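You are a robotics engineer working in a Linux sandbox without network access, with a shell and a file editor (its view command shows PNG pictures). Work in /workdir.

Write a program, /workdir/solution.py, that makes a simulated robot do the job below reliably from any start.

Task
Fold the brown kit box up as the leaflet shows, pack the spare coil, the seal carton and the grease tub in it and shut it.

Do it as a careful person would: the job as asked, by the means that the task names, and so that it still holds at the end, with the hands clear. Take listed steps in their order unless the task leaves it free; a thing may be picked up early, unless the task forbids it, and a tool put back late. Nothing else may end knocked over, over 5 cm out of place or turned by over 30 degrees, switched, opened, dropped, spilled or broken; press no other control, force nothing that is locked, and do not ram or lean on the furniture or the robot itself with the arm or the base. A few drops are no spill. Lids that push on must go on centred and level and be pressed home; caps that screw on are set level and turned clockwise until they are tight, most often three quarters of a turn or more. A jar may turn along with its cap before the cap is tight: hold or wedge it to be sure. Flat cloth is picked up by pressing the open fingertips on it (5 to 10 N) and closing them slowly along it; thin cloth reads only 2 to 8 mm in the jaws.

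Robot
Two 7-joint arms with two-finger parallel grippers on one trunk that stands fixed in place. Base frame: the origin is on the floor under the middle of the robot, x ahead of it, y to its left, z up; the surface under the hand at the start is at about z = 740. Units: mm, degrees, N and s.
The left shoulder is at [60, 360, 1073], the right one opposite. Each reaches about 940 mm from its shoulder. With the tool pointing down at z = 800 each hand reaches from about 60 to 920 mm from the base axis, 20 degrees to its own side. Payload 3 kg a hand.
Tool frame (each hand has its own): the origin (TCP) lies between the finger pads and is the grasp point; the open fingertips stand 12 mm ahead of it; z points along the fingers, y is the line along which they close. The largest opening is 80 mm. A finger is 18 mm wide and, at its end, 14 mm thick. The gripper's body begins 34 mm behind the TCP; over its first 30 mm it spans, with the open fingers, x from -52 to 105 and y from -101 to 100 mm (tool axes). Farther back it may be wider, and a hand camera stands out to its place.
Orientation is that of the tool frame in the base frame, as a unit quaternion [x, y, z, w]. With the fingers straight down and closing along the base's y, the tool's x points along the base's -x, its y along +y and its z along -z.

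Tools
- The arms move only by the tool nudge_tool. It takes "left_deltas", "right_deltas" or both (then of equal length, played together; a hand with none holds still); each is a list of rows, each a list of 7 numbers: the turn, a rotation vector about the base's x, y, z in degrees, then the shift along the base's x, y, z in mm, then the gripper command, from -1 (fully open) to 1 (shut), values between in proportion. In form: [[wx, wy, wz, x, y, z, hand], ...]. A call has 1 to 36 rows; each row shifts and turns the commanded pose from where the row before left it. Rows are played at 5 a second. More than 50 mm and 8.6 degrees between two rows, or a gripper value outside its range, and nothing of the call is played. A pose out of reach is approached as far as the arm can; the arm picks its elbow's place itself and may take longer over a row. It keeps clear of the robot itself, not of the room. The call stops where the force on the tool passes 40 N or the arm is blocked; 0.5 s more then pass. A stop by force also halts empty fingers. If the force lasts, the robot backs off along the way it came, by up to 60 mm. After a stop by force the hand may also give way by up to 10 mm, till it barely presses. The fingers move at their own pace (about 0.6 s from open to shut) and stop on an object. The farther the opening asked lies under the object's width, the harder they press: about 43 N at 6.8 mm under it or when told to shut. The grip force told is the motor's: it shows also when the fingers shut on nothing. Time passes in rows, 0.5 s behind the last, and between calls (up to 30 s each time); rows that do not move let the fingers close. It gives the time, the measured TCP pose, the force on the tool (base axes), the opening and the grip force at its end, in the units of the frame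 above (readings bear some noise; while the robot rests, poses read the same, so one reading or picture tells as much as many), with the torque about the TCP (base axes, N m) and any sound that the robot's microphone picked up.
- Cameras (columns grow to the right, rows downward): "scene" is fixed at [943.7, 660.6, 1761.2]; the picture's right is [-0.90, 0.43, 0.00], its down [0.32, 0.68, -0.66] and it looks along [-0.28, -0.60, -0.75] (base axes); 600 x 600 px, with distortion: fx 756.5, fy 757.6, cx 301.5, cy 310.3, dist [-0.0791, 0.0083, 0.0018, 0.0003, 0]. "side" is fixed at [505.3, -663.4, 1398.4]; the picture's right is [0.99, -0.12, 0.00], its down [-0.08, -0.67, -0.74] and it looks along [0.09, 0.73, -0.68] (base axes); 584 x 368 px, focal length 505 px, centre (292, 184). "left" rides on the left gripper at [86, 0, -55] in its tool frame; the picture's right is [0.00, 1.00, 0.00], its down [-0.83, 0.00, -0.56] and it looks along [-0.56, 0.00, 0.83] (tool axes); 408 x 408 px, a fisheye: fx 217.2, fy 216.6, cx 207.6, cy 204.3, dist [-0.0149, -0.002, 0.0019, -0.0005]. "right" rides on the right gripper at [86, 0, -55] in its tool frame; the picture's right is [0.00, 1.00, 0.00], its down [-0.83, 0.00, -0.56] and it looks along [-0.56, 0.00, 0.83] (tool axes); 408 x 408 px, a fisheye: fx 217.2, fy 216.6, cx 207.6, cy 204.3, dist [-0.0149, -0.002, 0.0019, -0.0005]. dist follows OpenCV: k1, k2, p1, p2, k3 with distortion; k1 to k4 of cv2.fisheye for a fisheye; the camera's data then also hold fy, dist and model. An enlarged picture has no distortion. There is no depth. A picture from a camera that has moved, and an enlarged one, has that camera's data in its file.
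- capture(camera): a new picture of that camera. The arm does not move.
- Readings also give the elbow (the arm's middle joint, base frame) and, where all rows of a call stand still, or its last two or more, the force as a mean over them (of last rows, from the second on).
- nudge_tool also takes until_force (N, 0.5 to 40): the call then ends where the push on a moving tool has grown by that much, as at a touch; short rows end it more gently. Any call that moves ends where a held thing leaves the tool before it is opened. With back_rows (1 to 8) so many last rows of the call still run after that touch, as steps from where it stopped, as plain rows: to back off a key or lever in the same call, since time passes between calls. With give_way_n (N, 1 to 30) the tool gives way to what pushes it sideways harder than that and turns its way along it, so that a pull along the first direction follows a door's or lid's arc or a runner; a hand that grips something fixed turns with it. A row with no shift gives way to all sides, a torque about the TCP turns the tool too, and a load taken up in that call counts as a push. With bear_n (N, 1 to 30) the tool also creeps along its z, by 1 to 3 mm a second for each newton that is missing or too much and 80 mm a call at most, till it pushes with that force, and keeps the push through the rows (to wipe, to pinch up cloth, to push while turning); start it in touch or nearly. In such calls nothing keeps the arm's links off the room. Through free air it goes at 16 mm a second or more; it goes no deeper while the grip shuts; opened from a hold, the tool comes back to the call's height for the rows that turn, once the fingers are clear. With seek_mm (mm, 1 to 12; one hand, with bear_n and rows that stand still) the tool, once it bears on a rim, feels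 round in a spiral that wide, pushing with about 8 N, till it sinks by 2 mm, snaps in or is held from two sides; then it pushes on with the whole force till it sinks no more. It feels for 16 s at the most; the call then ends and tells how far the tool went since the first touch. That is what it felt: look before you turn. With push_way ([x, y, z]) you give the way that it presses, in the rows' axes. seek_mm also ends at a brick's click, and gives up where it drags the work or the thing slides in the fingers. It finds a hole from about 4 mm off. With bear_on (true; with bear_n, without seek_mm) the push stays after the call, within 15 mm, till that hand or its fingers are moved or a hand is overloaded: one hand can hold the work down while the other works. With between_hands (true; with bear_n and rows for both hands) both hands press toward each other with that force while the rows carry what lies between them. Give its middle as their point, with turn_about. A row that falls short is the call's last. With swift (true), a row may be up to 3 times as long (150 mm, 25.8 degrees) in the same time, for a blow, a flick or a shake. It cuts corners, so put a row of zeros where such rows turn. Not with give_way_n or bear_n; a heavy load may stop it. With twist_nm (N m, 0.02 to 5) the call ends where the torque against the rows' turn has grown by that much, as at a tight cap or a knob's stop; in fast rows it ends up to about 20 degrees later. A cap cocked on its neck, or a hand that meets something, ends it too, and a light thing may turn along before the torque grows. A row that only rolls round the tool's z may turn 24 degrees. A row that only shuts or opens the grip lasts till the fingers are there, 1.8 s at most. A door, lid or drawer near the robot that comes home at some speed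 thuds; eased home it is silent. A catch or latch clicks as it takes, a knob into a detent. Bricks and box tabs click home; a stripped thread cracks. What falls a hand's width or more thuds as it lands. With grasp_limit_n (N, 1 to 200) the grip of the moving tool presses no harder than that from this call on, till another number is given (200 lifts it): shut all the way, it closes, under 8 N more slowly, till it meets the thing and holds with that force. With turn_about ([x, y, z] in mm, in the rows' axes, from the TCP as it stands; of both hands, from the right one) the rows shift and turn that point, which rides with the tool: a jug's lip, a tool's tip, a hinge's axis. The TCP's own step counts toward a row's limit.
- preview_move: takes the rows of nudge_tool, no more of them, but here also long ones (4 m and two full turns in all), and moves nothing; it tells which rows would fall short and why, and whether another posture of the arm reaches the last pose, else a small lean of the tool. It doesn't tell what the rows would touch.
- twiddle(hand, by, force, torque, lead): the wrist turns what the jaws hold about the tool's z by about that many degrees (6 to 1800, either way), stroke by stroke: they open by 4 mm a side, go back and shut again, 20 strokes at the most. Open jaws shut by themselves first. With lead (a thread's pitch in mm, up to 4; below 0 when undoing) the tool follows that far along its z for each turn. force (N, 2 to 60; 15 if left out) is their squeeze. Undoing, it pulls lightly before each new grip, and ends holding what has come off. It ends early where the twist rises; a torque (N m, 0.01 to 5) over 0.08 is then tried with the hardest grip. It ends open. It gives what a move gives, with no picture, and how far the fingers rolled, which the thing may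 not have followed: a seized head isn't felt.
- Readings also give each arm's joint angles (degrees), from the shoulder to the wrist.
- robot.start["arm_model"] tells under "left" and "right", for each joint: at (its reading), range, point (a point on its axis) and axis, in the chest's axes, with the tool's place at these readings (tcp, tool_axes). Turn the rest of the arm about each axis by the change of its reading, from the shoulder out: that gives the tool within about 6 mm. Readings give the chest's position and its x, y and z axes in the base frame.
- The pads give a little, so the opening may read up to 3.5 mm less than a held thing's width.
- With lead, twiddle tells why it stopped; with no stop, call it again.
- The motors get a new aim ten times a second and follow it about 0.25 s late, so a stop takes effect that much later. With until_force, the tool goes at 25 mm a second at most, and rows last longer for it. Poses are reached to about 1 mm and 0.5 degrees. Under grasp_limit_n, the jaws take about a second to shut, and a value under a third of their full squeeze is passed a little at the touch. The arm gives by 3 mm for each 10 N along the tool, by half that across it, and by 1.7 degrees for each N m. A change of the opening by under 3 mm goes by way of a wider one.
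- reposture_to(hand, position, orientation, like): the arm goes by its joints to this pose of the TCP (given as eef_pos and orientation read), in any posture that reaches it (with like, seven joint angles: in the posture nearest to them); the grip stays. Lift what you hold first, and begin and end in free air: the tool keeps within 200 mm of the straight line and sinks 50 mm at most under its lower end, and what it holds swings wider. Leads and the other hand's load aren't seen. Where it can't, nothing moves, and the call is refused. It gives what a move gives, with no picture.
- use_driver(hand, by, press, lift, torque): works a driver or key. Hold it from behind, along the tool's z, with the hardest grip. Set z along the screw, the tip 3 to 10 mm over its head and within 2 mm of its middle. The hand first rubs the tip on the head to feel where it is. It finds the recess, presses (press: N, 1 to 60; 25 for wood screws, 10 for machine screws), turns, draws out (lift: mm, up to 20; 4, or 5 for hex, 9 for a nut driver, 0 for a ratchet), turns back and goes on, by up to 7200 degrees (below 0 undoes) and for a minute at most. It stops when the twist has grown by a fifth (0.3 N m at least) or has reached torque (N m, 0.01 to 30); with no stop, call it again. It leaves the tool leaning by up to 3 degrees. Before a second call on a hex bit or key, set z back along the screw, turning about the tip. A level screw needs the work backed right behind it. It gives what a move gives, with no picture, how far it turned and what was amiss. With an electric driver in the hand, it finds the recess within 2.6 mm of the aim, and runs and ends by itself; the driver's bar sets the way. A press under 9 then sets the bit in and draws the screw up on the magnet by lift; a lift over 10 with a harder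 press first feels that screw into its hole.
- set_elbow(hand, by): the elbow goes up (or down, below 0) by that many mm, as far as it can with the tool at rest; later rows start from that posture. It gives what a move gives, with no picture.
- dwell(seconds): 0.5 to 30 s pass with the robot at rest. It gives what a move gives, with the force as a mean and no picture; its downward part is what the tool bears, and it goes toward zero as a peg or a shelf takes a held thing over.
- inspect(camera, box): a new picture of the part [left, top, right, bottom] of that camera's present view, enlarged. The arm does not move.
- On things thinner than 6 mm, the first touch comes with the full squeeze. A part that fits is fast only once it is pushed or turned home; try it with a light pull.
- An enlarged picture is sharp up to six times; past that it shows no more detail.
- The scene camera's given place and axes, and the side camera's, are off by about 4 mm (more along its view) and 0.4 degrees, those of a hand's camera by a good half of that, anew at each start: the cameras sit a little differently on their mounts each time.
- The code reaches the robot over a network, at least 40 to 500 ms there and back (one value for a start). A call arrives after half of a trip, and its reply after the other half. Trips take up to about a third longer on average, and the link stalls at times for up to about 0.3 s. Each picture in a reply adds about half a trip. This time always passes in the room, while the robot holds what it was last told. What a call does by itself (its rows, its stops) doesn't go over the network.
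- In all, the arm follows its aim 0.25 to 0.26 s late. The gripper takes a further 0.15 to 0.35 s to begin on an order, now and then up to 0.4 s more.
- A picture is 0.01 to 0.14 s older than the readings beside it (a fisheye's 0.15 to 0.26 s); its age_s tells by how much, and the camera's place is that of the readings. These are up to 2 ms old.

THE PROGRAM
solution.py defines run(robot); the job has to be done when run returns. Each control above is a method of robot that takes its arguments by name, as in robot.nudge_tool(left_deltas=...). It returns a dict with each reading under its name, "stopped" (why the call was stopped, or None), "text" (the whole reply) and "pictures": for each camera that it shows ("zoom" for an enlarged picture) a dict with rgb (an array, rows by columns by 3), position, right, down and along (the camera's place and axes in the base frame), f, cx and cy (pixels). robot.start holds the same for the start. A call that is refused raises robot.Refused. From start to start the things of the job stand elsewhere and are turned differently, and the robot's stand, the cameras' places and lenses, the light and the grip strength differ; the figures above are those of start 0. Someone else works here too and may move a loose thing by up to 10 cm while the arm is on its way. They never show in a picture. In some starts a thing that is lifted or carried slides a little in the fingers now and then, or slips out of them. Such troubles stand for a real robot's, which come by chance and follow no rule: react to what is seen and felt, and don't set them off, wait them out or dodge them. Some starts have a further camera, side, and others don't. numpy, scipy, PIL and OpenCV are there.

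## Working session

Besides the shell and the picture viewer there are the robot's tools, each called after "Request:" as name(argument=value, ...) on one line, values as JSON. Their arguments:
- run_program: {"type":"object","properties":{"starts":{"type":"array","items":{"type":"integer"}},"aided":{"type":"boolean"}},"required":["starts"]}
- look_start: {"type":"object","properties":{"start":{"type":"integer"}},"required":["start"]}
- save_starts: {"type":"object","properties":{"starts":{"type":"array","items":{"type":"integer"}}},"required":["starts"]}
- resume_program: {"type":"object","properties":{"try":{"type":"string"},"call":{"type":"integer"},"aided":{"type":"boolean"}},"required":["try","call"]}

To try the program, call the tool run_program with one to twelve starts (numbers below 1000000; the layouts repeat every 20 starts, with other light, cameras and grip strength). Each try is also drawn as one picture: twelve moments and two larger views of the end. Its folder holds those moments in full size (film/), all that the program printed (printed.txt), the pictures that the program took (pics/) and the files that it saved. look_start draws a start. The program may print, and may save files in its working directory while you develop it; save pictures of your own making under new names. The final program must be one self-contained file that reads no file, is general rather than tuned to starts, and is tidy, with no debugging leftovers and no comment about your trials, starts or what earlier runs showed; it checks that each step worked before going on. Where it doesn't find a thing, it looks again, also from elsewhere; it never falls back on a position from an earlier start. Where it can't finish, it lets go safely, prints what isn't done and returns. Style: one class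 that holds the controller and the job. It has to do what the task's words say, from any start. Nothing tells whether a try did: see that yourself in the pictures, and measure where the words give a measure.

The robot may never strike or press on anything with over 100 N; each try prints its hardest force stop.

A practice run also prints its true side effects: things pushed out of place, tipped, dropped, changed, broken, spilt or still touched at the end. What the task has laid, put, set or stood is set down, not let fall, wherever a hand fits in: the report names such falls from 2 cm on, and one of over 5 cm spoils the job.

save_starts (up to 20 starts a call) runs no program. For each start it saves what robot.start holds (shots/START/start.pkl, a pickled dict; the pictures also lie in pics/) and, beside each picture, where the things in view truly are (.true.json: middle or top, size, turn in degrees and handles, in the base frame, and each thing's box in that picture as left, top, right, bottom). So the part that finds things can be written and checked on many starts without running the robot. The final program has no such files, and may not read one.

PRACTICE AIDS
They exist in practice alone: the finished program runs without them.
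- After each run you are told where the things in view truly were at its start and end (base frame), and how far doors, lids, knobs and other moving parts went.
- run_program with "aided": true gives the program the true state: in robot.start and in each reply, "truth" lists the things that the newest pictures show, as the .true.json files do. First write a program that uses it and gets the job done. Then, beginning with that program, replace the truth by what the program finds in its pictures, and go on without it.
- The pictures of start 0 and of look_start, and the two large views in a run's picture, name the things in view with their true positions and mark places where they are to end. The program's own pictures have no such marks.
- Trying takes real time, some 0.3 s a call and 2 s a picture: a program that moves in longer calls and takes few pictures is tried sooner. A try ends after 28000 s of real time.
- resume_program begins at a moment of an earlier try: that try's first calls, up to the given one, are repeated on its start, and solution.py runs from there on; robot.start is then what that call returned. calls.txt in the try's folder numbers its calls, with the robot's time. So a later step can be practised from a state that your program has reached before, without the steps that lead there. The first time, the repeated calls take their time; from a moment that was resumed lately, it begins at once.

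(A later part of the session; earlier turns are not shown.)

```bash
cd /workdir/runs; ls -d 047_*; cat ../dev/fails.sh; wc -l ../src/*.py ../dev/trace.py
```

```text
047_start201
047_start202
047_start203
047_start204
047_start205
047_start207
047_start209
047_start211
047_start213
047_start214
047_start218
047_start219
#!/bin/bash
for d in "$@"; do echo == $d; grep -E '!!|!m|AGAIN|not done|Error|\?v|is folded|^  File' $d/log.txt | grep -v 'straight AGAIN' | sed -e 's/array//g' -e 's/  */ /g' -e 's/| | //' | cut -c1-${W:-170}; done
   85 ../src/a_head.py
   97 ../src/a_model.py
  231 ../src/b_motion.py
  276 ../src/c_vision.py
  503 ../src/d_job.py
   82 ../dev/trace.py
 1274 total
```

```bash
cd /workdir; cat src/a_head.py src/a_model.py src/b_motion.py
```

```text
"""Folds the kit box as its leaflet shows, packs the coil, the carton and the tub, and shuts it.

Hand poses are (position, rotation, opening) in the box frame: its origin lies on the table under
the middle of the box's floor, u points to the lid, v to the left and z up. Units: mm, degrees, N.
"""
from collections import Counter
from functools import partial

import cv2
import numpy as np
from scipy.spatial.transform import Rotation

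TABLE_Z = 740.0
HANDS = ('left', 'right')
SIDE = {'left': 1, 'right': -1}
OTHER = {'left': 'right', 'right': 'left'}
U, V, Z = np.eye(3)
DOWN = np.diag([-1.0, 1.0, -1.0])
TIP = (0, 0, 12)            # middle of the fingertips, in the tool frame
HALF = 1.4                  # half the thickness of the card
CARD_WARMTH = .22           # by how much log(red / blue) of the card exceeds that of the table
WING, FLAP = 94, 60         # the angles at which wings and flap are to rest before the lid is shut
GRID = np.mgrid[60:1100:4., -600:560:4.].transpose(1, 2, 0)
TUB, COIL, CARTON = 'grease tub', 'spare coil', 'seal carton'
SIZE = {TUB: (44, 44, 27), COIL: (44, 36, 28), CARTON: (60, 40, 26)}
PLACE = {TUB: (32, -32), COIL: (32, 36), CARTON: (-24, 0)}
FOOTPRINT = {TUB: (22, 22), COIL: (26, 18), CARTON: (20, 30)}     # half extents along u and v when packed
ENDS = {'back': 1, 'front': -1}
FRONT = ('front wall', 'wall top', 'inner wall')


def cos(angle):
    return np.cos(np.radians(angle))


def sin(angle):
    return np.sin(np.radians(angle))


def wrap(angle, period=360):
    return (angle + period / 2) % period - period / 2


def turn(axis, angle):
    return Rotation.from_rotvec(np.radians(angle) * np.asarray(axis, float)).as_matrix()


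def level(angle):
    """Unit vector in the table's plane."""
    return cos(angle) * U + sin(angle) * V


def steep(angle):
    """Unit vector that rises by this angle from u."""
    return cos(angle) * U + sin(angle) * Z


def posture(camera, lean=0, way=0):
    """Fingers down, the camera toward one direction and the hand leaning toward another."""
    return turn(np.cross(Z, level(way)), lean) @ turn(Z, camera + 180) @ DOWN


def pose(point, rotation, opening=0, on=TIP):
    """The pose that puts the tool's point `on` at `point`."""
    return np.asarray(point, float) - rotation @ np.asarray(on, float), rotation, opening


def foremost(rotation, way, width=13):
    """The point of the fingertips that lies farthest along a direction."""
    x, y, _ = np.clip(6 * rotation.T @ way, -1, 1)
    return 9 * x, width * y, 12


def standing(point, rotation, opening=0):
    """The pose whose lowest fingertip corner is at the height of `point`."""
    rise = 9 * abs(rotation[2, 0]) + (opening / 2 + 13) * abs(rotation[2, 1])
    return pose(point + rise * Z, rotation, opening)


def reared(hand_pose, angle):
    """A pose carried along with the tray as it tips up about the crease of the back wall."""
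    position, rotation, opening = hand_pose
    hinge, tip = 69 * U + HALF * Z, turn(V, angle)
    return hinge + tip @ (position - hinge), tip @ rotation, opening


def mirrored(*corners):
    return [*corners, *((u, -v) for u, v in corners[::-1])]


def blank_panels():
    """For each panel: the panel it hangs on, the way it leads from their crease, and its flat outline,
    whose first corner lies on that crease. Floor and back wall both rise from the table."""
    panels = {
        'floor': (None, 180, mirrored((69, 81.5), (-69, 81.5))),
        'front wall': ('floor', 180, mirrored((-69, 83), (-112.5, 83))),
        'wall top': ('front wall', 180, mirrored((-112.5, 79), (-118.6, 79))),
        'inner wall': ('wall top', 180, mirrored((-118.6, 79), (-160.3, 76), (-160.3, 63), (-162.7, 60),
                                                 (-162.7, 30), (-160.3, 27))),
        'back wall': (None, 0, mirrored((69, 82), (112.5, 82))),
        'lid': ('back wall', 0, mirrored((112.5, 77.5), (240.5, 77.5))),
        'flap': ('lid', 0, mirrored((240.5, 74.5), (275.2, 60.3)))}
    for hand, side in SIDE.items():
        for part, parent, way, outline in (
                ('side', 'floor', 90, [(-66, 81.5), (-66, 125), (66, 125), (66, 81.5)]),
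                ('front ear', hand + ' side', 180,
                 [(-66, 85.5), (-121.5, 85.5), (-121.5, 113), (-101, 123.5), (-66, 123.5)]),
                ('back ear', hand + ' side', 0, [(66, 85.5), (116.5, 85.5), (116.5, 113), (97, 123), (66, 123)]),
                ('wing', 'lid', 90, [(118, 77.5), (128, 94), (142, 105.5), (158, 112.5), (220, 112.3), (234, 77.5)])):
            panels[f'{hand} {part}'] = parent, way * side, [(u, v * side) for u, v in outline]
    return panels


def rim_points():
    """Points along the edges of each panel. Each comes four times: in place, moved along its edge,
    moved out of its panel, and moved to the card's face."""
    rims = {}
    for name, (_, _, outline) in PANELS.items():
        corners = np.c_[outline, np.full(len(outline), HALF)]
        rims[name] = []
        for first, second in zip(corners, np.roll(corners, -1, axis=0)):
            length = np.linalg.norm(second - first)
            along, count = (second - first) / length, 1 + int(length / 5)
            out = np.cross(along, Z) * np.sign(np.cross(along, Z) @ (first - corners.mean(axis=0)))
            rims[name] += [first + (k + .5) / count * length * along + [0 * Z, along, out, HALF * Z]
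                           for k in range(count)]
    return {name: np.array(points) for name, points in rims.items()}


PANELS = blank_panels()
RIMS = rim_points()
OWNER = np.repeat(list(RIMS), list(map(len, RIMS.values())))


def folded(shape):
    """The rim points in the base frame. A shape holds the floor's x, y and yaw, then the folds."""
    frames = {None: (turn(Z, shape[2]), np.r_[shape[:2], TABLE_Z])}
    for (name, (parent, way, outline)), angle in zip(PANELS.items(), shape[3:]):
        (axes, origin), crease = frames[parent], np.r_[outline[0], HALF]
        bend = turn(level(way - 90), angle)
        frames[name] = axes @ bend, origin + axes @ (crease - bend @ crease)
    return np.concatenate([RIMS[name] @ frames[name][0].T + frames[name][1] for name in PANELS])


def project(view, points, mount):
    """Pixels of points in a hand's fisheye picture; mount is the camera's shift and turn off its given place."""
    axes = np.array([view['right'], view['down'], view['along']]).T
    seen = ((points - view['position']) @ axes - mount[:3]) @ turn(mount[3:], 1)
    aside = np.hypot(seen[..., 0], seen[..., 1]) + 1e-9
    angle = np.arctan2(aside, seen[..., 2])
    scale = angle * np.polyval([*view['dist'][::-1], 1], angle ** 2) / aside
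    return seen[..., :2] * scale[..., None] * (view['f'], view['fy']) + (view['cx'] - .5, view['cy'] - .5)


def sample(image, pixels):
    """The image's values at a two-dimensional array of pixels; NaN where there is no picture."""
    return cv2.remap(image, pixels.astype(np.float32), None, cv2.INTER_LINEAR, borderValue=np.nan)


def disc(size):
    return cv2.getStructuringElement(cv2.MORPH_ELLIPSE, (size, size))


def is_yellow(warmth, tint):
    return (warmth > .55) & (tint > .27 * warmth)


# How each thing looks: the mean height of its coloured faces, and a test of their warmth and tint.
COLOURS = {COIL: (19, is_yellow),
           CARTON: (19, lambda warmth, tint: warmth < -.6),
           TUB: (27, lambda warmth, tint: (tint > .15) & (warmth < -.1))}
UPTURNED_TUB = 18, lambda warmth, tint: (warmth < -.06) & (warmth > -.45)


def silhouette(view, pixels):
    """The mask that the panels fill, given the pixels of their rim points."""
    mask = np.zeros(view['rgb'].shape[:2], np.uint8)
    for name in PANELS:
        cv2.fillPoly(mask, [np.int32(16 * pixels[OWNER == name])], 1, shift=4)
    return mask



class KitBoxJob:
    """The controller and the job. A blocked move raises InterruptedError; giving up, RuntimeError."""

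    def __init__(self, robot):
        self.robot = robot
        self.reading = robot.start
        self.clicks = 0
        self.aim = {}
        self.opening = {hand: 80 for hand in HANDS}
        self.set_frame((500, 0), 0)
        self.fold = dict.fromkeys(PANELS, 0.0)
        self.unsure = set()
        self.pushes = {}
        self.mount = {hand: np.zeros(6) for hand in HANDS}
        self.table_colour = {}
        self.limits = {}
        self.things = {}
        self.carrier = None
        for hand in HANDS:
            self.take_aim(hand)

    # ---------------------------------------------------------------- moving the hands

    def set_frame(self, middle, yaw):
        self.origin = np.array([middle[0], middle[1], TABLE_Z])
        self.yaw = wrap(yaw)
        self.axes = turn(Z, yaw)

    def local(self, hand_pose):
        """A pose in the base frame, told in the box frame."""
        position, rotation, opening = hand_pose
        return self.axes.T @ (position - self.origin), self.axes.T @ rotation, opening

    def measured(self, hand):
        return (np.array(self.reading[hand + '_eef_pos']),
                Rotation.from_quat(self.reading[hand + '_orientation']).as_matrix())

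    def where(self, hand, on=TIP):
        position, rotation, _ = self.local((*self.measured(hand), 0))
        return position + rotation @ np.asarray(on, float)

    def force(self, hand):
        return self.axes.T @ self.reading[hand + '_force']

    def width(self, hand):
        return self.reading[hand + '_gripper_width']

    def shifted(self, hand, shift=(0, 0, 0), opening=None):
        position, rotation, was = self.local((*self.aim[hand], self.opening[hand]))
        return position + shift, rotation, was if opening is None else opening

    def take_aim(self, hand, trust=1.0):
        """Draws the remembered aim toward the measured pose, allowing for the arm's give."""
        position, rotation = self.measured(hand)
        load = rotation.T @ self.reading[hand + '_force']
        loaded = np.linalg.norm(load) > 2.5
        if trust == 1:
            self.aim[hand] = position - loaded * rotation @ (load * [.15, .15, .3]), rotation
        elif not loaded:
            old_position, old_rotation = self.aim[hand]
            twist = Rotation.from_matrix(rotation @ old_rotation.T).as_rotvec()
            self.aim[hand] = (old_position + trust * (position - old_position),
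                              Rotation.from_rotvec(trust * twist).as_matrix() @ old_rotation)

    def move(self, goals, step=40, swing=8, still=0, **options):
        """Leads each hand through its poses. False tells that a touch ended the move early."""
        goals = {hand: goal if isinstance(goal, list) else [goal] for hand, goal in goals.items()}
        rows = {hand: [] for hand in goals}
        aim = dict(self.aim)
        for k in range(max(map(len, goals.values()))):
            legs, count = {}, 1
            for hand, poses in goals.items():
                position, rotation, self.opening[hand] = poses[min(k, len(poses) - 1)]
                position, rotation = self.origin + self.axes @ position, self.axes @ rotation
                twist = np.degrees(Rotation.from_matrix(rotation @ aim[hand][1].T).as_rotvec())
                shift = position - aim[hand][0]
                legs[hand], aim[hand] = np.r_[twist, shift], (position, rotation)
                count = max(count, int(np.ceil(max(np.linalg.norm(twist) / swing,
                                                   np.linalg.norm(shift) / step))))
            for hand, leg in legs.items():
                rows[hand] += [[*(leg / count).tolist(), float(1 - self.opening[hand] / 40)]] * count
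        for own in rows.values():
            own += [[0] * 6 + own[-1][6:]] * still
        for first in range(0, len(own), 36):
            self.reading = self.robot.nudge_tool(
                **{hand + '_deltas': rows[hand][first:first + 36] for hand in goals}, **options)
            text, stop = self.reading['text'], self.reading['stopped'] or ''
            self.clicks += sum(line.count('click') for line in text.splitlines() if 'heard' in line)
            if stop or 'out of reach' in text:
                for hand in goals:
                    self.take_aim(hand)
                if 'as was asked' in stop or 'held thing' in stop:
                    return False
                raise InterruptedError(stop or 'out of reach')
        for hand in goals:
            self.aim[hand] = aim[hand]
            lengths = [length for length in np.linalg.norm(np.array(rows[hand])[:, 3:6], axis=1) if length]
            if lengths:
                self.take_aim(hand, .6 if len(lengths) > 1 and max(lengths[-3:]) < 2.6 else .2)
        return True

    def go(self, hand, poses, **options):
        return self.move({hand: poses}, **options)

    def grip(self, hand, opening, still=4, **options):
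        return self.go(hand, self.shifted(hand, opening=opening), still=still, **options)

    def wait(self, seconds):
        self.reading = self.robot.dwell(seconds=seconds)

    def wrist(self, hand, rotation):
        """Splits a rotation into a lean and a yaw that lies within the wrist's range."""
        rotation = self.axes @ rotation
        axis = np.cross(Z, -rotation[:, 2])
        size = np.linalg.norm(axis)
        lean = axis / (size + 1e-12) * np.arctan2(size, -rotation[2, 2])
        x, y, _ = Rotation.from_rotvec(-lean).apply(rotation[:, 0])
        middle = -57 * SIDE[hand]
        return lean, middle + wrap(np.degrees(np.arctan2(y, x)) + 180 - middle)

    def route(self, hand, goal, height):
        """Poses that lead up to a height, across, and down to the goal."""
        start = self.shifted(hand)
        (lean0, yaw0), (lean1, yaw1) = self.wrist(hand, start[1]), self.wrist(hand, goal[1])
        first, last = (np.r_[end[0][:2], max(height, end[0][2])] for end in (start, goal))
        poses = [(first, *start[1:])] if start[0][2] < height - 1 else []
        count = 1 + int(max(abs(yaw1 - yaw0) / 7.5, np.linalg.norm(last - first) / 42,
                            np.degrees(np.linalg.norm(lean1 - lean0)) / 3))
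        for k in np.linspace(0, 1, count + 1)[1:]:
            lean = Rotation.from_rotvec(lean0 + k * (lean1 - lean0)).as_matrix()
            rotation = self.axes.T @ lean @ turn(Z, yaw0 + k * (yaw1 - yaw0)) @ DOWN
            poses.append((first + k * (last - first), rotation, goal[2]))
        return poses + [goal]

    def travel(self, goals, height=110, **options):
        routes = {hand: self.route(hand, goal, height) for hand, goal in goals.items()}
        return self.move(routes, step=45, swing=8.5, **options)

    def rise(self, hand, height=100):
        """Lifts a hand straight up, gently at first."""
        rest = max(18, height - self.shifted(hand)[0][2])
        self.go(hand, [self.shifted(hand, k * Z) for k in (2, 4, 7, 11, 18, rest)])

    def park(self, *hands):
        self.travel({hand: self.local(pose((450, 330 * SIDE[hand], TABLE_Z + 210),
                                           posture(90 * SIDE[hand]), 80)) for hand in hands}, 190)

    def creep(self, hand, way, force, most, gain=.16):
        """Pushes in small steps till the force is there; tells whether it came."""
        self.grip(hand, None, 1)
        while most > 0:
            felt = -self.force(hand) @ way
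            if felt > .88 * force:
                return True
            step = np.clip((force - felt) * gain, .3, 2)
            self.go(hand, self.shifted(hand, step * way), step=.55, still=2)
            most -= step
        return False

    def skim(self, hand):
        """Brings the fingertips to just above the table, without touching it."""
        for _ in range(6):
            gap = self.where(hand)[2] - 9 * abs(self.measured(hand)[1][2, 0])
            if .8 < gap < 1.5:
                return
            self.go(hand, self.shifted(hand, .85 * (1.15 - gap) * Z), step=.8, still=2)

    def bear(self, hands, force):
        """Lowers hands that stand just above the card till each presses on it with this force."""
        for _ in range(9):
            missing = {hand: force - self.force(hand)[2] for hand in hands}
            if max(map(abs, missing.values())) < 2:
                break
            self.move({hand: self.shifted(hand, -np.clip(.33 * missing[hand], -2, 4) * Z) for hand in hands},
                      step=1.5, still=2)
        if any(self.force(hand)[2] < force / 2 or self.where(hand)[2] > 12 for hand in hands):
            raise InterruptedError('a hand does not rest on the card')

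    def hold_down(self, hand, spot, rotation, opening, force=22):
        """Sets the fingertips on the card and leaves them pressing there."""
        self.travel({hand: standing(np.r_[spot, 12], rotation, opening)}, 100)
        self.go(hand, standing(np.r_[spot, 4], rotation, opening), step=2, still=2)
        self.bear([hand], force)

    def pinch(self, hand, least, most, force=200):
        """Shuts the fingers on something of a known thickness."""
        self.grip(hand, 0, 5, grasp_limit_n=force)
        for _ in range(10):
            if self.width(hand) < most:
                break
            self.grip(hand, 0, 10)
        if not least < self.width(hand) < most:
            raise InterruptedError('the fingers do not hold what they should')

    def put_down(self, hand):
        """Lowers the thing in the hand till it stands, and lets go."""
        self.go(hand, self.shifted(hand, (-2 - self.where(hand)[2]) * Z), step=3, until_force=3)
        self.grip(hand, min(80, self.width(hand) + 10))
        self.carrier = None

    def withdraw(self):
        """Lets go and lifts whichever hand is low, the less loaded one first."""
        if self.carrier:
            self.put_down(self.carrier)
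        for hand in sorted(HANDS, key=lambda hand: self.force(hand)[2]):
            if self.opening[hand] == 0 and self.width(hand) > 1.5:
                self.grip(hand, min(80, self.width(hand) + 20))
                self.go(hand, self.shifted(hand, -50 * self.shifted(hand)[1][:, 2]), step=8)
            if self.where(hand)[2] < 95:
                self.rise(hand, 110)

    def recover(self):
        """After a blocked move: frees the hands and brings the arms back to their first posture."""
        for _ in range(3):
            try:
                self.withdraw()
                for hand in sorted(HANDS, key=lambda hand: -self.where(hand)[2]):
                    self.rise(hand, 200)
                break
            except InterruptedError:
                continue
        for hand in HANDS:
            try:
                self.reading = self.robot.reposture_to(
                    hand=hand, position=[480, 280 * SIDE[hand], TABLE_Z + 260], orientation=[0, 1, 0, 0],
                    like=self.robot.start[hand + '_joint angles'])
            except self.robot.Refused:
                continue
        for hand in HANDS:
            self.take_aim(hand)
```

```bash
cd /workdir; cat src/c_vision.py
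```

```text
    # ---------------------------------------------------------------- seeing

    def picture(self, hand):
        return self.prepared(hand, self.robot.capture(camera=hand)['pictures'][hand])

    def prepared(self, hand, picture):
        """Adds colour maps that shadows do not change; they are NaN where the open hand is in the way."""
        red, green, blue = np.log(picture['rgb'] + np.float32(4)).transpose(2, 0, 1)
        down, across = np.indices(red.shape)
        down, across = (down - picture['cy']) / picture['f'], abs(across - picture['cx']) / picture['f']
        hidden = (down > .6) | (down > .235) & (across > .31) | (np.hypot(down, across) > 1.03)
        cut = cv2.morphologyEx(green, cv2.MORPH_BLACKHAT, np.ones((5, 5), np.uint8))
        view = dict(picture, hand=hand, warmth=red - blue, tint=green - (red + blue) / 2, light=green, cut=cut)
        for layer in ('warmth', 'tint', 'light', 'cut'):
            view[layer] = np.where(hidden, np.float32('nan'), view[layer])
        if hand not in self.table_colour:
            self.table_colour[hand] = self.commonest_colour(view)
        view['warmth'] -= self.table_colour[hand][0]
        view['tint'] -= self.table_colour[hand][1]
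        view['card'] = np.clip(view['warmth'] / CARD_WARMTH, 0, 1)
        view['brown'] = np.exp(red) * (1 - np.exp(-view['warmth']))
        return view

    def commonest_colour(self, view):
        """The table's colour, known as the cooler of two common ones that differ as table and card do."""
        warmth, tint = (self.seen_on(view, layer, GRID[85:175, 85:195], 0) for layer in ('warmth', 'tint'))
        levels = np.arange(-.4, .8, .005)
        table, card = (np.array([(abs(warmth - at - more) < .025).sum() for at in levels])
                       for more in (0, CARD_WARMTH))
        on_table = abs(warmth - levels[(table * card).argmax()]) < .05
        return np.median(warmth[on_table]), np.median(tint[on_table])

    def seen_on(self, view, layer, spots, height):
        """What a picture shows at these spots of a level plane."""
        points = np.dstack([spots, np.full(spots.shape[:2], TABLE_Z + height)])
        return sample(view[layer], project(view, points, self.mount[view['hand']]))

    def shape(self):
        return np.r_[self.origin[:2], self.yaw, [self.fold[panel] for panel in PANELS]]

    def find_edges(self, view, shape, mount, reach):
        """Pairs the rim points on the box's outline with the nearest edges between card and no card."""
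        spot, along, out, face = project(view, folded(shape), mount).transpose(1, 0, 2)
        normal = (along - spot)[:, ::-1] * (1, -1)
        normal *= (np.sign(np.sum(normal * (out - spot), axis=1)) / np.linalg.norm(normal, axis=1))[:, None]
        steps = np.arange(-reach - 1.5, reach + 2, .5)
        thickness = abs(np.sum(normal * (face - spot), axis=1))
        across = spot[:, None] + (thickness[:, None] + steps)[..., None] * normal[:, None]
        covered = sample(silhouette(view, spot).astype(np.float32), across)
        card, brown = sample(view['card'], across), sample(view['brown'], across)
        rim = np.flatnonzero((covered[:, (steps > 1) & (steps < 5)] == 0).all(axis=1) & np.isfinite(card).all(axis=1))
        drop = (card[rim, :-6] - card[rim, 6:]).clip(0)
        best = (drop - .3 * (steps[3:-3] / reach) ** 2).argmax(axis=1)
        near = (brown[rim, 1:-5] - brown[rim, 5:-1]).clip(0) ** 2 * (abs(np.arange(drop.shape[1]) - best[:, None]) < 6) + 1e-9
        miss = near @ steps[3:-3] / near.sum(axis=1)
        found = drop[np.arange(len(rim)), best] > .35
        return rim, normal[rim], miss, found

    def refine(self, views, shape, spread, mount_spread=np.zeros(6)):
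        """Fits the shape and the cameras' mounts to the edges, each within about its spread.
        Tells also what share of the outline was found where the fit has it."""
        first = np.r_[shape, self.mount['left'], self.mount['right']]
        state, spread = first.copy(), np.r_[spread, mount_spread, mount_spread]
        free = np.flatnonzero(spread)

        def mounts(state):
            return dict(zip(HANDS, state[-12:].reshape(2, 6)))

        def offsets(state):
            points = folded(state[:-12])[:, 0]
            return np.concatenate([np.sum(project(view, points[rim], mounts(state)[view['hand']]) * normal, axis=1)
                                   for view, (rim, normal, _, _) in zip(views, edges)])

        for reach in (12, 9, 6, 4, 3, 3):
            edges = [self.find_edges(view, state[:-12], mounts(state)[view['hand']], reach) for view in views]
            miss, found = (np.concatenate([edge[k] for edge in edges]) for k in (2, 3))
            now = offsets(state)
            slopes = np.array([(offsets(state + .1 * unit) - now) / .1 for unit in np.eye(len(state))[free]]).T
            change = np.zeros(len(free))
            for _ in range(4):
                weights = found / (1 + ((miss - slopes @ change) / (reach / 3)) ** 2) ** 2
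                change = np.linalg.solve(slopes.T * weights @ slopes + np.diag(spread[free] ** -2.),
                                         slopes.T * weights @ miss + (first - state)[free] / spread[free] ** 2)
            state[free] += change
        return np.sum(found & (abs(miss) < 1.5)) / max(len(miss), 100), state[:-12], mounts(state)

    def likeness(self, views, shape, panel):
        """How well a shape covers the card, and how well this panel's edges lie on cut edges."""
        total, points = 0, folded(shape)[:, 0]
        for view in views:
            pixels = project(view, points, self.mount[view['hand']])
            total += np.nansum(view['card'][silhouette(view, pixels) > 0] - .5)
            if 'ear' in panel:
                free = pixels[OWNER == panel][abs(RIMS[panel][:, 0, 0]) > 67]
                total += 12 * np.nansum(np.sqrt(sample(view['cut'], free[None]).clip(0, .5)))
        return total

    def swing(self, views, shape):
        """Tries each panel in doubt at all its angles."""
        shape = shape.copy()
        for k, panel in enumerate(PANELS, 3):
            if panel in self.unsure:
                angles, scores = range(-60, 94, 3) if 'ear' in panel else range(0, 100, 3), []
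                for shape[k] in angles:
                    scores.append(self.likeness(views, shape, panel) - .2 * abs(shape[k] - self.fold[panel]))
                shape[k] = angles[np.argmax(scores)]
        return shape

    def search(self, views):
        """The place and yaw, anywhere on the table, at which all the sure panels lie on card."""
        shape, maps, best = self.shape(), {}, []
        sure = ~np.isin(OWNER, list(self.unsure))
        rows, columns = np.subtract(GRID.shape[:2], 140)
        bias = 1e-4 * np.linalg.norm(GRID[70:-70, 70:-70] - self.origin[:2], axis=2)
        for yaw in range(0, 360, 3):
            points = folded(np.r_[0, 0, self.yaw + yaw, shape[3:]])[sure][::3]
            total = 0
            for x, y, height in np.rint((5 * points[:, 0] - 4 * points[:, 2] - TABLE_Z * Z) / (4, 4, 8)).astype(int):
                if height not in maps:
                    maps[height] = np.mean([np.nan_to_num(self.seen_on(view, 'card', GRID, 8 * height), nan=.6)
                                            for view in views], axis=0)
                total = total + maps[height][70 + x:70 + x + rows, 70 + y:70 + y + columns]
            total = total / len(points) - bias - 1e-4 * abs(wrap(yaw))
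            spot = GRID[70:-70, 70:-70].reshape(-1, 2)[total.argmax()]
            best.append((total.max(), *spot, self.yaw + yaw))
        return np.r_[max(best)[1:], shape[3:]]

    def fit_box(self, views):
        """Finds the box and its folds in these pictures; tells whether that worked."""
        spread = np.r_[30, 30, 10, [15 if panel in self.unsure else 3 if self.fold[panel] > 5 else .5
                                    for panel in PANELS]]
        fits = []
        for guess in (self.shape, lambda: self.search(views)):
            share, shape, _ = self.refine(views, guess(), spread)
            if self.unsure:
                shape[3:] = self.shape()[3:]
                share, shape, _ = self.refine(views, self.swing(views, shape), np.minimum(spread, 8))
            fits.append((share, list(shape)))
            if share > .75:
                break
        share, shape = max(fits)
        self.share = share
        if share < .45:
            return False
        self.set_frame(shape[:2], shape[2])
        self.fold, self.unsure = dict(zip(PANELS, shape[3:])), set()
        return True

    def find_limits(self, views):
        """The job's part of the table, which reaches from its near and right edges to the yellow line."""
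        def rise(profile):
            return np.convolve(np.pad(profile, 4, 'edge'), np.repeat((1, -1), 4), 'same')[4:-4]

        xs, ys = GRID[:, 0, 0], GRID[0, :, 1]
        warmth, tint = (np.array([self.seen_on(view, layer, GRID, 0) for view in views]) for layer in ('warmth', 'tint'))
        yellow = is_yellow(warmth, tint).any(axis=0) & (ys > 0)
        line = np.convolve(yellow.sum(axis=0), np.ones(3), 'same').argmax()
        along = xs[cv2.erode(np.uint8(yellow[:, line]), np.ones(5)).ravel() > 0]
        if len(along) < 40:
            return False
        table = np.nan_to_num(warmth.clip(-.08, 0) + 2 * tint.clip(-.03, 0), nan=-.14)
        ahead = np.median(table.max(axis=0)[:, abs(ys - ys[line] + 280) < 280], axis=1)
        near = xs[np.argmax(rise(ahead) * (abs(xs - along[0] + 25) < 30))] - 2
        across = np.percentile(table[1::2].max(axis=0)[abs(xs - near - 170) < 150], 70, axis=0)
        right = ys[np.argmax(rise(across) * (ys < ys[line] - 400))] - 2
        self.limits = {'near': near, 'right': right, 'left': ys[line] - 6}
        return True

    def find_thing(self, view, thing, turned_over=False):
        """The middle of a thing in a picture and the direction of its length, or None."""
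        near, right, left = (self.limits[edge] for edge in ('near', 'right', 'left'))
        height, has_colour = UPTURNED_TUB if turned_over else COLOURS[thing]
        spots = np.mgrid[near - 30:near + 520:1.5, right - 30:left + 40:1.5].transpose(1, 2, 0)
        warmth, tint = (self.seen_on(view, layer, spots, height) for layer in ('warmth', 'tint'))
        _, camera_y, camera_z = view['position'] - TABLE_Z * Z
        on_line = abs(camera_y + (spots[..., 1] - camera_y) / (1 - height / camera_z) - left - 6) < 9
        mask = np.uint8(has_colour(warmth, tint) & ~(on_line & (thing == COIL)))
        for operation, size in ((cv2.MORPH_OPEN, 3), (cv2.MORPH_CLOSE, 17), (cv2.MORPH_OPEN, 9)):
            mask = cv2.morphologyEx(mask, operation, disc(size))
        count, labels = cv2.connectedComponents(mask)
        unseen, found = cv2.dilate(np.uint8(np.isnan(warmth)), disc(5)), []
        for blob in (labels == label for label in range(1, count)):
            middle, sides, yaw = cv2.minAreaRect(np.float32(spots[blob]))
            if (min(sides) < SIZE[thing][1] / 2 or max(sides) > SIZE[thing][0] + 35 or unseen[blob].any()
                    or middle[0] < near or not right < middle[1] < left + 15):
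                continue
            ways = np.array([level(yaw + 90 * k)[:2] for k in range(4)])
            if thing == COIL:       # its grey plug stands out on one side
                plug = spots[(warmth < -.06) & (np.linalg.norm(spots - middle, axis=2) < 31)]
                long = np.argmax(ways @ np.sum(plug - middle, axis=0))
            else:
                long = np.argmax(np.std(spots[blob] @ ways.T, axis=0))
            distance = np.linalg.norm(middle - self.things[thing]) if thing in self.things else -blob.sum()
            found.append((distance, *middle, yaw + 90 * long))
        if not found or turned_over and min(found)[0] > 150:
            return None
        return np.array(min(found)[1:3]), min(found)[3]

    def find_things(self, views):
        """Notes where the things are, each as the nearest camera sees it."""
        for thing in SIZE:
            seen = [(np.linalg.norm(found[0] - view['position'][:2]), *found[0])
                    for view in views if (found := self.find_thing(view, thing))]
            if seen:
                self.things[thing] = np.array(min(seen)[1:])

    def expect(self, panel, angle=None):
        """Notes where a panel should have come to rest, for the next look to check."""
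        self.fold[panel] = self.fold[panel] if angle is None else angle
        self.unsure.add(panel)

    def views_from(self, goals, height):
        self.travel(goals, height, still=2)
        return [self.picture(hand) for hand in goals]

    def survey(self):
        """Looks over the whole table, from one place after another, till all of the job is found."""
        views = []
        for x, y in ((480, 200), (620, 180), (400, 270)):
            views += self.views_from({hand: self.local(pose((x, y * SIDE[hand], TABLE_Z + 290),
                                                            posture(90 * SIDE[hand]), 80)) for hand in HANDS}, 290)
            if (self.limits or self.find_limits(views)) and self.fit_box(views):
                self.find_things(views)
                if len(self.things) == len(SIZE):
                    return
            elif max(self.fold.values()) > 12:
                self.unsure = set(PANELS)
        raise RuntimeError('the box, or a thing that goes into it, is not to be found')

    def look(self, *hands):
        """Finds the box and its folds again; with one hand's camera while the other hand holds it down."""
        before = self.origin
        x, y, _ = self.origin + 40 * self.axes[:, 0]
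        views = self.views_from({hand: self.local(pose((min(x, 620), y + 170 * SIDE[hand], TABLE_Z + 200),
                                                       posture(90 * SIDE[hand], 10, 90 * SIDE[hand]), 80))
                                 for hand in hands or HANDS}, 170)
        found = self.fit_box(views)
        if hands:
            if not found or np.linalg.norm(self.origin - before) > 12:
                raise InterruptedError('the box is not where it was')
        elif found:
            self.find_things(views)
        else:
            self.survey()

    def calibrate(self):
        """Learns from the flat blank how the hands' cameras sit on their mounts."""
        views = []
        for u, camera in ((-10, 180), (130, 20)):
            views += self.views_from({hand: pose((u, 170 * SIDE[hand], 200), posture(camera * SIDE[hand]), 80)
                                      for hand in HANDS}, 170)
        share, _, mounts = self.refine(views, self.shape(), np.r_[30, 30, 10, np.zeros(len(PANELS))],
                                       np.repeat((2.5, .3), 3))
        if share > .6:
            self.mount = mounts

    def sight(self, hand, thing, goal):
        """A thing's middle and yaw as the hand sees them from this pose, or None."""
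        view, = self.views_from({hand: goal}, goal[0][2])
        found = self.find_thing(view, thing) or thing == TUB and self.find_thing(view, thing, True)
        if found:
            self.things[thing] = found[0]
        return found

    def locate(self, hand, thing):
        """Looks down on a thing, from elsewhere if it does not show, till it is seen from close by."""
        for camera, height in ((180, 130), (90 * SIDE[hand], 200), (180, 140), (135 * SIDE[hand], 250), (180, 130)):
            spot = self.things[thing]
            found = self.sight(hand, thing, self.local(pose(np.r_[spot, TABLE_Z + height] - 20 * level(camera),
                                                            posture(camera), 80)))
            if found and np.linalg.norm(found[0] - spot) < 35:
                return found
        del self.things[thing]
        self.survey()
        raise InterruptedError('the ' + thing + ' is not where it was')
```

```bash
cd /workdir; sed -n 1,270p src/d_job.py
```

```text
    # ---------------------------------------------------------------- the job, step by step

    def workplace(self, stage):
        """Where the box's floor is to lie: near the table's edge, but clear of the trunk."""
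        from_edge, from_robot = {'folding': (140, 420), 'rearing': (-25, 385), 'reared': (20, 335),
                                 'packing': (90, 400)}[stage]
        return np.array([max(from_robot, self.limits['near'] + from_edge), min(0, self.limits['left'] - 260)])

    def lies_at(self, place, slack=1):
        return (abs(np.r_[self.origin[:2] - place, self.yaw]) < slack * np.array((10, 18, 5))).all()

    def drag_blank(self):
        """One stroke of both hands that slides the blank to its workplace and turns it there."""
        start, goal = self.origin, np.r_[self.workplace('folding'), TABLE_Z]
        twist = np.clip(1.3 * self.turn_left(), -50, 50)
        height = dict.fromkeys(HANDS, 12)

        def on_blank(hand, part, turned):
            way = 90 * SIDE[hand] + turned * twist
            spot = start + part * (goal - start) + 95 * level(way) + height[hand] * Z
            return self.local(standing(spot, posture(way, 10, way), 12))

        self.travel({hand: on_blank(hand, -.05, -.5) for hand in HANDS})
        self.move({hand: self.shifted(hand, -8 * Z) for hand in HANDS}, step=2, still=2)
        self.bear(HANDS, 5.5)
        for hand in HANDS:
            height[hand] += self.shifted(hand)[0][2] - on_blank(hand, 0, 0)[0][2]
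        self.move({hand: on_blank(hand, 1.06, -.5) for hand in HANDS}, step=5)
        self.move({hand: [on_blank(hand, 1.06, turned) for turned in np.linspace(-.4, .5, 10)] for hand in HANDS},
                  step=2.7)
        self.move({hand: [self.shifted(hand, k * Z) for k in (2, 4, 8, 30)] for hand in HANDS})
        self.set_frame(goal, self.yaw + .75 * twist)

    def lift_edge(self, hand, hinge, way, length, angle, rotation, hold, force):
        """Presses a finger against the edge of a flat panel and takes the edge up by friction."""
        out = level(way)
        face = foremost(rotation, -out)

        def beside(gap, height):
            return pose(hinge + (length + gap) * out + height * Z, rotation, 0, face)

        def edge(at):
            return (length * cos(at) + HALF * sin(at)) * out + length * sin(at) * Z

        self.travel({hand: beside(6, 14)})
        self.go(hand, beside(4, 5), step=2, still=1)
        self.skim(hand)
        hold()
        self.creep(hand, -out, force, 12)
        marks = [0, *range(6, angle - 1, 8), angle]
        for start, end in zip(marks, marks[1:]):
            ease = out * np.clip((self.force(hand) @ out - force) * .12, -.6, .6)
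            self.go(hand, [self.shifted(hand, edge(at) - edge(start) + ease)
                           for at in np.linspace(start, end, 4)[1:]], step=5, still=2)
            force *= .9
        self.go(hand, self.shifted(hand, (length * (1 - cos(angle)) + 9) * out), step=5)

    def overfold(self, hand, hinge, way, length, angle, rotation):
        """Pushes a raised panel upright and far beyond, as it springs back by some two fifths."""
        out = level(way)
        face = foremost(rotation, -out)

        def at(reach, height):
            return pose(hinge + reach * out + height * Z, rotation, 0, face)

        def behind(fold):
            return at((length - 9) * cos(fold) + HALF * sin(fold),
                      HALF + (length - 9) * sin(fold) - HALF * cos(fold))

        self.travel({hand: at(length + 10, 8)})
        self.go(hand, [at(HALF + length * cos(fold), max(4, length * sin(fold) - 9))
                       for fold in range(25, 91, 5)], step=4)
        self.go(hand, [behind(fold) for fold in np.linspace(95, angle, 14)], step=4, still=2)
        self.wait(5)
        self.go(hand, [behind(fold) for fold in np.linspace(angle - 5, 70, 9)] + [at(28, length - 7)], step=8)

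    def crease(self, hand, panel, hinge, way, length, goal, lifter, pusher, hold, force=14):
        """Folds a short panel up so that it rests near the goal angle."""
        hinge = np.r_[hinge, 0]
        if self.fold[panel] < 12:
            self.lift_edge(hand, hinge, way, length, 50, lifter, hold, force)
            self.expect(panel, 22)
        else:
            hold()
        self.look(hand)
        if self.fold[panel] < 12:
            return
        if panel in self.pushes and self.fold[panel] > .6 * goal:
            self.pushes[panel] += 1.5 * (goal - self.fold[panel])
        self.expect(panel, goal)
        self.overfold(hand, hinge, way, length, min(self.pushes.setdefault(panel, goal / .59 + 5), 172), pusher)

    def fold_side(self, hand):
        side = SIDE[hand]
        self.crease(hand, hand + ' side', (0, 81.5 * side), 90 * side, 43.5, 91,
                    posture(180), posture(90 * side, 8, 90 * side),
                    lambda: self.hold_down(OTHER[hand], (0, -45 * side), posture(-90 * side, 10, -90 * side), 50))
        for end in ENDS:
            self.expect(f'{hand} {end} ear', -30 * (self.fold[hand + ' side'] > 60))

    def fold_ear(self, hand, end):
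        """Swings an ear in across the floor. The finger rises as it goes, to keep the ear off the floor."""
        side, sign = SIDE[hand], ENDS[end]
        panel, rotation = f'{hand} {end} ear', posture(90 - 90 * sign)

        def behind(fold):
            along = sign * cos(fold) * U - side * sin(fold) * V
            normal = sign * sin(fold) * U + side * cos(fold) * V
            hinge = np.array([66 * sign, 82.7 * side, np.interp(fold, (45, 90, 125), (23, 35, 31))])
            corner = np.array(foremost(rotation, -normal))
            return pose(hinge + 32 * along + HALF * normal, rotation, 0, corner)

        if end == 'front':
            self.hold_down(OTHER[hand], (170, -35 * side), posture(0, 15, -45 * side), 50, 20)
        else:
            self.hold_down(OTHER[hand], (-115, 0), posture(180), 78, 20)
        self.look(hand)
        self.travel({hand: behind(-70)})
        self.expect(panel, 40)
        self.go(hand, [behind(fold) for fold in range(-60, 71, 10)], step=7)
        if self.go(hand, [behind(fold) for fold in range(75, 151, 5)], step=4, until_force=8):
            self.wait(3)
            self.expect(panel, 85)
            self.go(hand, [behind(fold) for fold in range(140, 60, -10)], step=7)
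        else:
            self.go(hand, behind(40), step=7)

    def square_sides(self):
        """Presses both sides upright, which brings the ears down for the front wall to roll over."""
        def beside(gap):
            rotations = {hand: posture(90 * SIDE[hand], 8, 90 * SIDE[hand]) for hand in HANDS}
            return {hand: pose((0, SIDE[hand] * (81.5 + HALF + gap), 30), rotation, 0,
                               foremost(rotation, -SIDE[hand] * V)) for hand, rotation in rotations.items()}

        self.travel(beside(20))
        self.move(beside(4), step=4)
        self.move(beside(-2), step=1, still=5)
        self.move(beside(15), step=4)

    def front_height(self):
        """How high the far edge of the front wall's inner half stands."""
        bends = np.cumsum([self.fold[panel] for panel in FRONT])
        return sin(bends) @ (43.5, 6.1, 44.4)

    def raise_front(self):
        """Breaks the crease of the front wall, so that the wall's far edge stays off the table."""
        hinge, length, rotation = np.array([-69, 50, 0]), 94, posture(90, 6, 90)
        face = foremost(rotation, U)

        def hold():
            self.hold_down('right', (15, -42), posture(-90, 10, -90), 50)

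        def at(reach, height):
            return pose(hinge - reach * U + height * Z, rotation, 0, face)

        if self.front_height() < 8:
            self.lift_edge('left', hinge, 180, length, 38, rotation, hold, 7)
        else:
            hold()
        for panel in FRONT:
            self.expect(panel, 10 * (panel != 'inner wall'))
        self.travel({'left': at(length + 8, 10)}, 40)
        self.go('left', at(length + 4, 4), step=1.5, still=1)
        self.skim('left')
        self.creep('left', U, 5, 14, .25)
        self.go('left', [at(length * cos(fold) - 1, max(1.5, length * sin(fold) - 16))
                         for fold in range(15, 61, 5)], step=3, still=2)
        self.go('left', self.shifted('left', -55 * U), step=6)

    def roll_front(self):
        """Stands the front wall up and rolls its inner half over the ears, between the open fingers."""
        def outside(fold, gap=0):
            opening = np.interp(fold, (55, 70), (0, 34))
            rotation = posture(90, np.interp(fold, (20, 50), (0, 15)), 180)
            reach = np.interp(fold, (30, 65), (68, 75.4)) + 94 * cos(fold) + gap
            return pose((-reach, 42, max(5, 94 * sin(fold) - 18)), rotation, opening,
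                        foremost(rotation, U, 13 + opening / 2))

        def rolling(fold):
            lean = min(15, (150 - fold) / 3)
            rotation, outer = posture(90, lean, 180), 13 * (fold < 90 - lean)
            crease = -69 * U + 44.9 * Z + 6.1 * steep(90 - min(fold, 80))
            point = crease + (25 - fold / 25 + outer) * steep(90 - fold) + HALF * steep(180 - fold)
            return pose(point + 42 * V, rotation, 34, foremost(rotation, U, 17 + outer))

        self.square_sides()
        self.hold_down('right', (160, -20), posture(0, 15, 0), 78)
        self.look('left')
        self.travel({'left': outside(15, 12)})
        for panel in (*FRONT, 'left front ear', 'right front ear'):
            self.expect(panel, 90)
        self.go('left', [outside(fold) for fold in range(15, 76, 5)], step=3)
        self.go('left', [rolling(fold) for fold in range(0, 151, 10)], step=3, still=2)
        self.go('left', pose((-64, 42, 18), posture(90), 34), step=2, still=2)
        self.rise('right')
        self.park('right')
        self.go('left', pose((-64, 42, 10), posture(90), 34), step=1, still=2)
        self.grip('left', 20)
        self.pinch('left', 6, 10.5)
        self.grip('left', 0, 3, grasp_limit_n=20)
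        self.clicks = 0
        for _ in range(5):
            self.go('left', self.shifted('left', -2.5 * Z), step=.5, still=2)
            if self.force('left')[2] > 26 or self.clicks > 1:
                break
        self.go('left', self.shifted('left', 2 * Z), step=.5, still=2, grasp_limit_n=9)
        rotation = posture(-90, 12, -90)
        self.travel({'right': standing(np.array([-65, -120, 70]), rotation)})
        self.go('right', standing(np.array([-65, -58, 54]), rotation), step=8)
        self.creep('right', -Z, 30, 20, .3)
        self.rise('right')
        self.park('right')

    def wall_grip(self, opening, tilt, height=13):
        """The left hand astride the front wall of a tray that is reared by `tilt`."""
        return reared(pose((-66, 42, height), posture(90), opening), tilt)

    def seize_front_wall(self):
        tilt = self.fold['floor']
        self.park('right')
        self.travel({'left': self.wall_grip(44, tilt, 80)}, 190)
        self.go('left', self.wall_grip(44, tilt), step=8, still=1)
        self.pinch('left', 6, 11.5)
        self.unsure |= {'floor', 'back wall'}
        return tilt

    def slide_tray(self, stage, tilt):
        """Takes the tray that the left hand holds to a workplace, and sets it straight."""
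        self.set_frame(self.workplace(stage), 0)
        self.go('left', self.wall_grip(0, tilt), step=6, swing=2, still=2)

    def fold_back_wall(self):
        """Tips the tray upright over the back wall. It then rests half reared, with the lid flat."""
        first = self.seize_front_wall()
        self.slide_tray('rearing', first)
        self.fold.update({'floor': 38, 'back wall': 0})
        self.go('left', [self.wall_grip(0, tilt) for tilt in np.linspace(first, 86, 25)[1:]], still=2)
        self.wait(3)
        self.go('left', [self.wall_grip(0, tilt) for tilt in range(84, 47, -4)], still=2)
        self.slide_tray('reared', 48)
        self.grip('left', 40)
        self.go('left', self.wall_grip(40, 48, 75), step=10)
        self.rise('left', 210)

    def fold_wing(self, hand):
        side = SIDE[hand]
        self.crease(hand, hand + ' wing', (198, 77.5 * side), 90 * side, 34.5, WING,
                    posture(0), posture(90 * side, 10, 90 * side),
                    lambda: self.hold_down(OTHER[hand], (200, -48 * side), posture(-90 * side, 15, -90 * side), 40))

    def fold_flap(self):
        self.crease('right', 'flap', (240.5, -50), 0, 34, FLAP, posture(-90, 12, -90), posture(-90, 12, -90),
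                    lambda: self.hold_down('left', (190, 45), posture(90, 18, 90), 30, 28), 17)

    def lower_tray(self):
        """Sets the tray back on its floor, wholly on the table."""
        tilt = self.seize_front_wall()
        self.slide_tray('packing', tilt)
        self.fold.update({'floor': 0, 'back wall': self.fold['back wall'] + tilt})
        self.go('left', [self.wall_grip(0, at) for at in np.linspace(tilt, 0, 14)[1:]], still=2)
        self.grip('left', 34)

    def roomiest_grip(self, thing, middle, yaw):
        """The camera's direction, the thing's breadth and the opening of a grip that touches nothing else."""
        length, breadth, _ = SIZE[thing]
        grips = {CARTON: [(yaw + 90, length), (yaw, breadth)], COIL: [(yaw, breadth), (yaw + 90, length)],
                 TUB: [(camera, breadth) for camera in (180, 90, 135, 225)]}[thing]
        others = [np.r_[self.things[other], TABLE_Z + 27] + 28 * level(way)
                  for other in SIZE.keys() - {thing} for way in range(0, 360, 30)]
        obstacles = np.r_[folded(self.shape())[:, 0], others] - (*middle, TABLE_Z)
```

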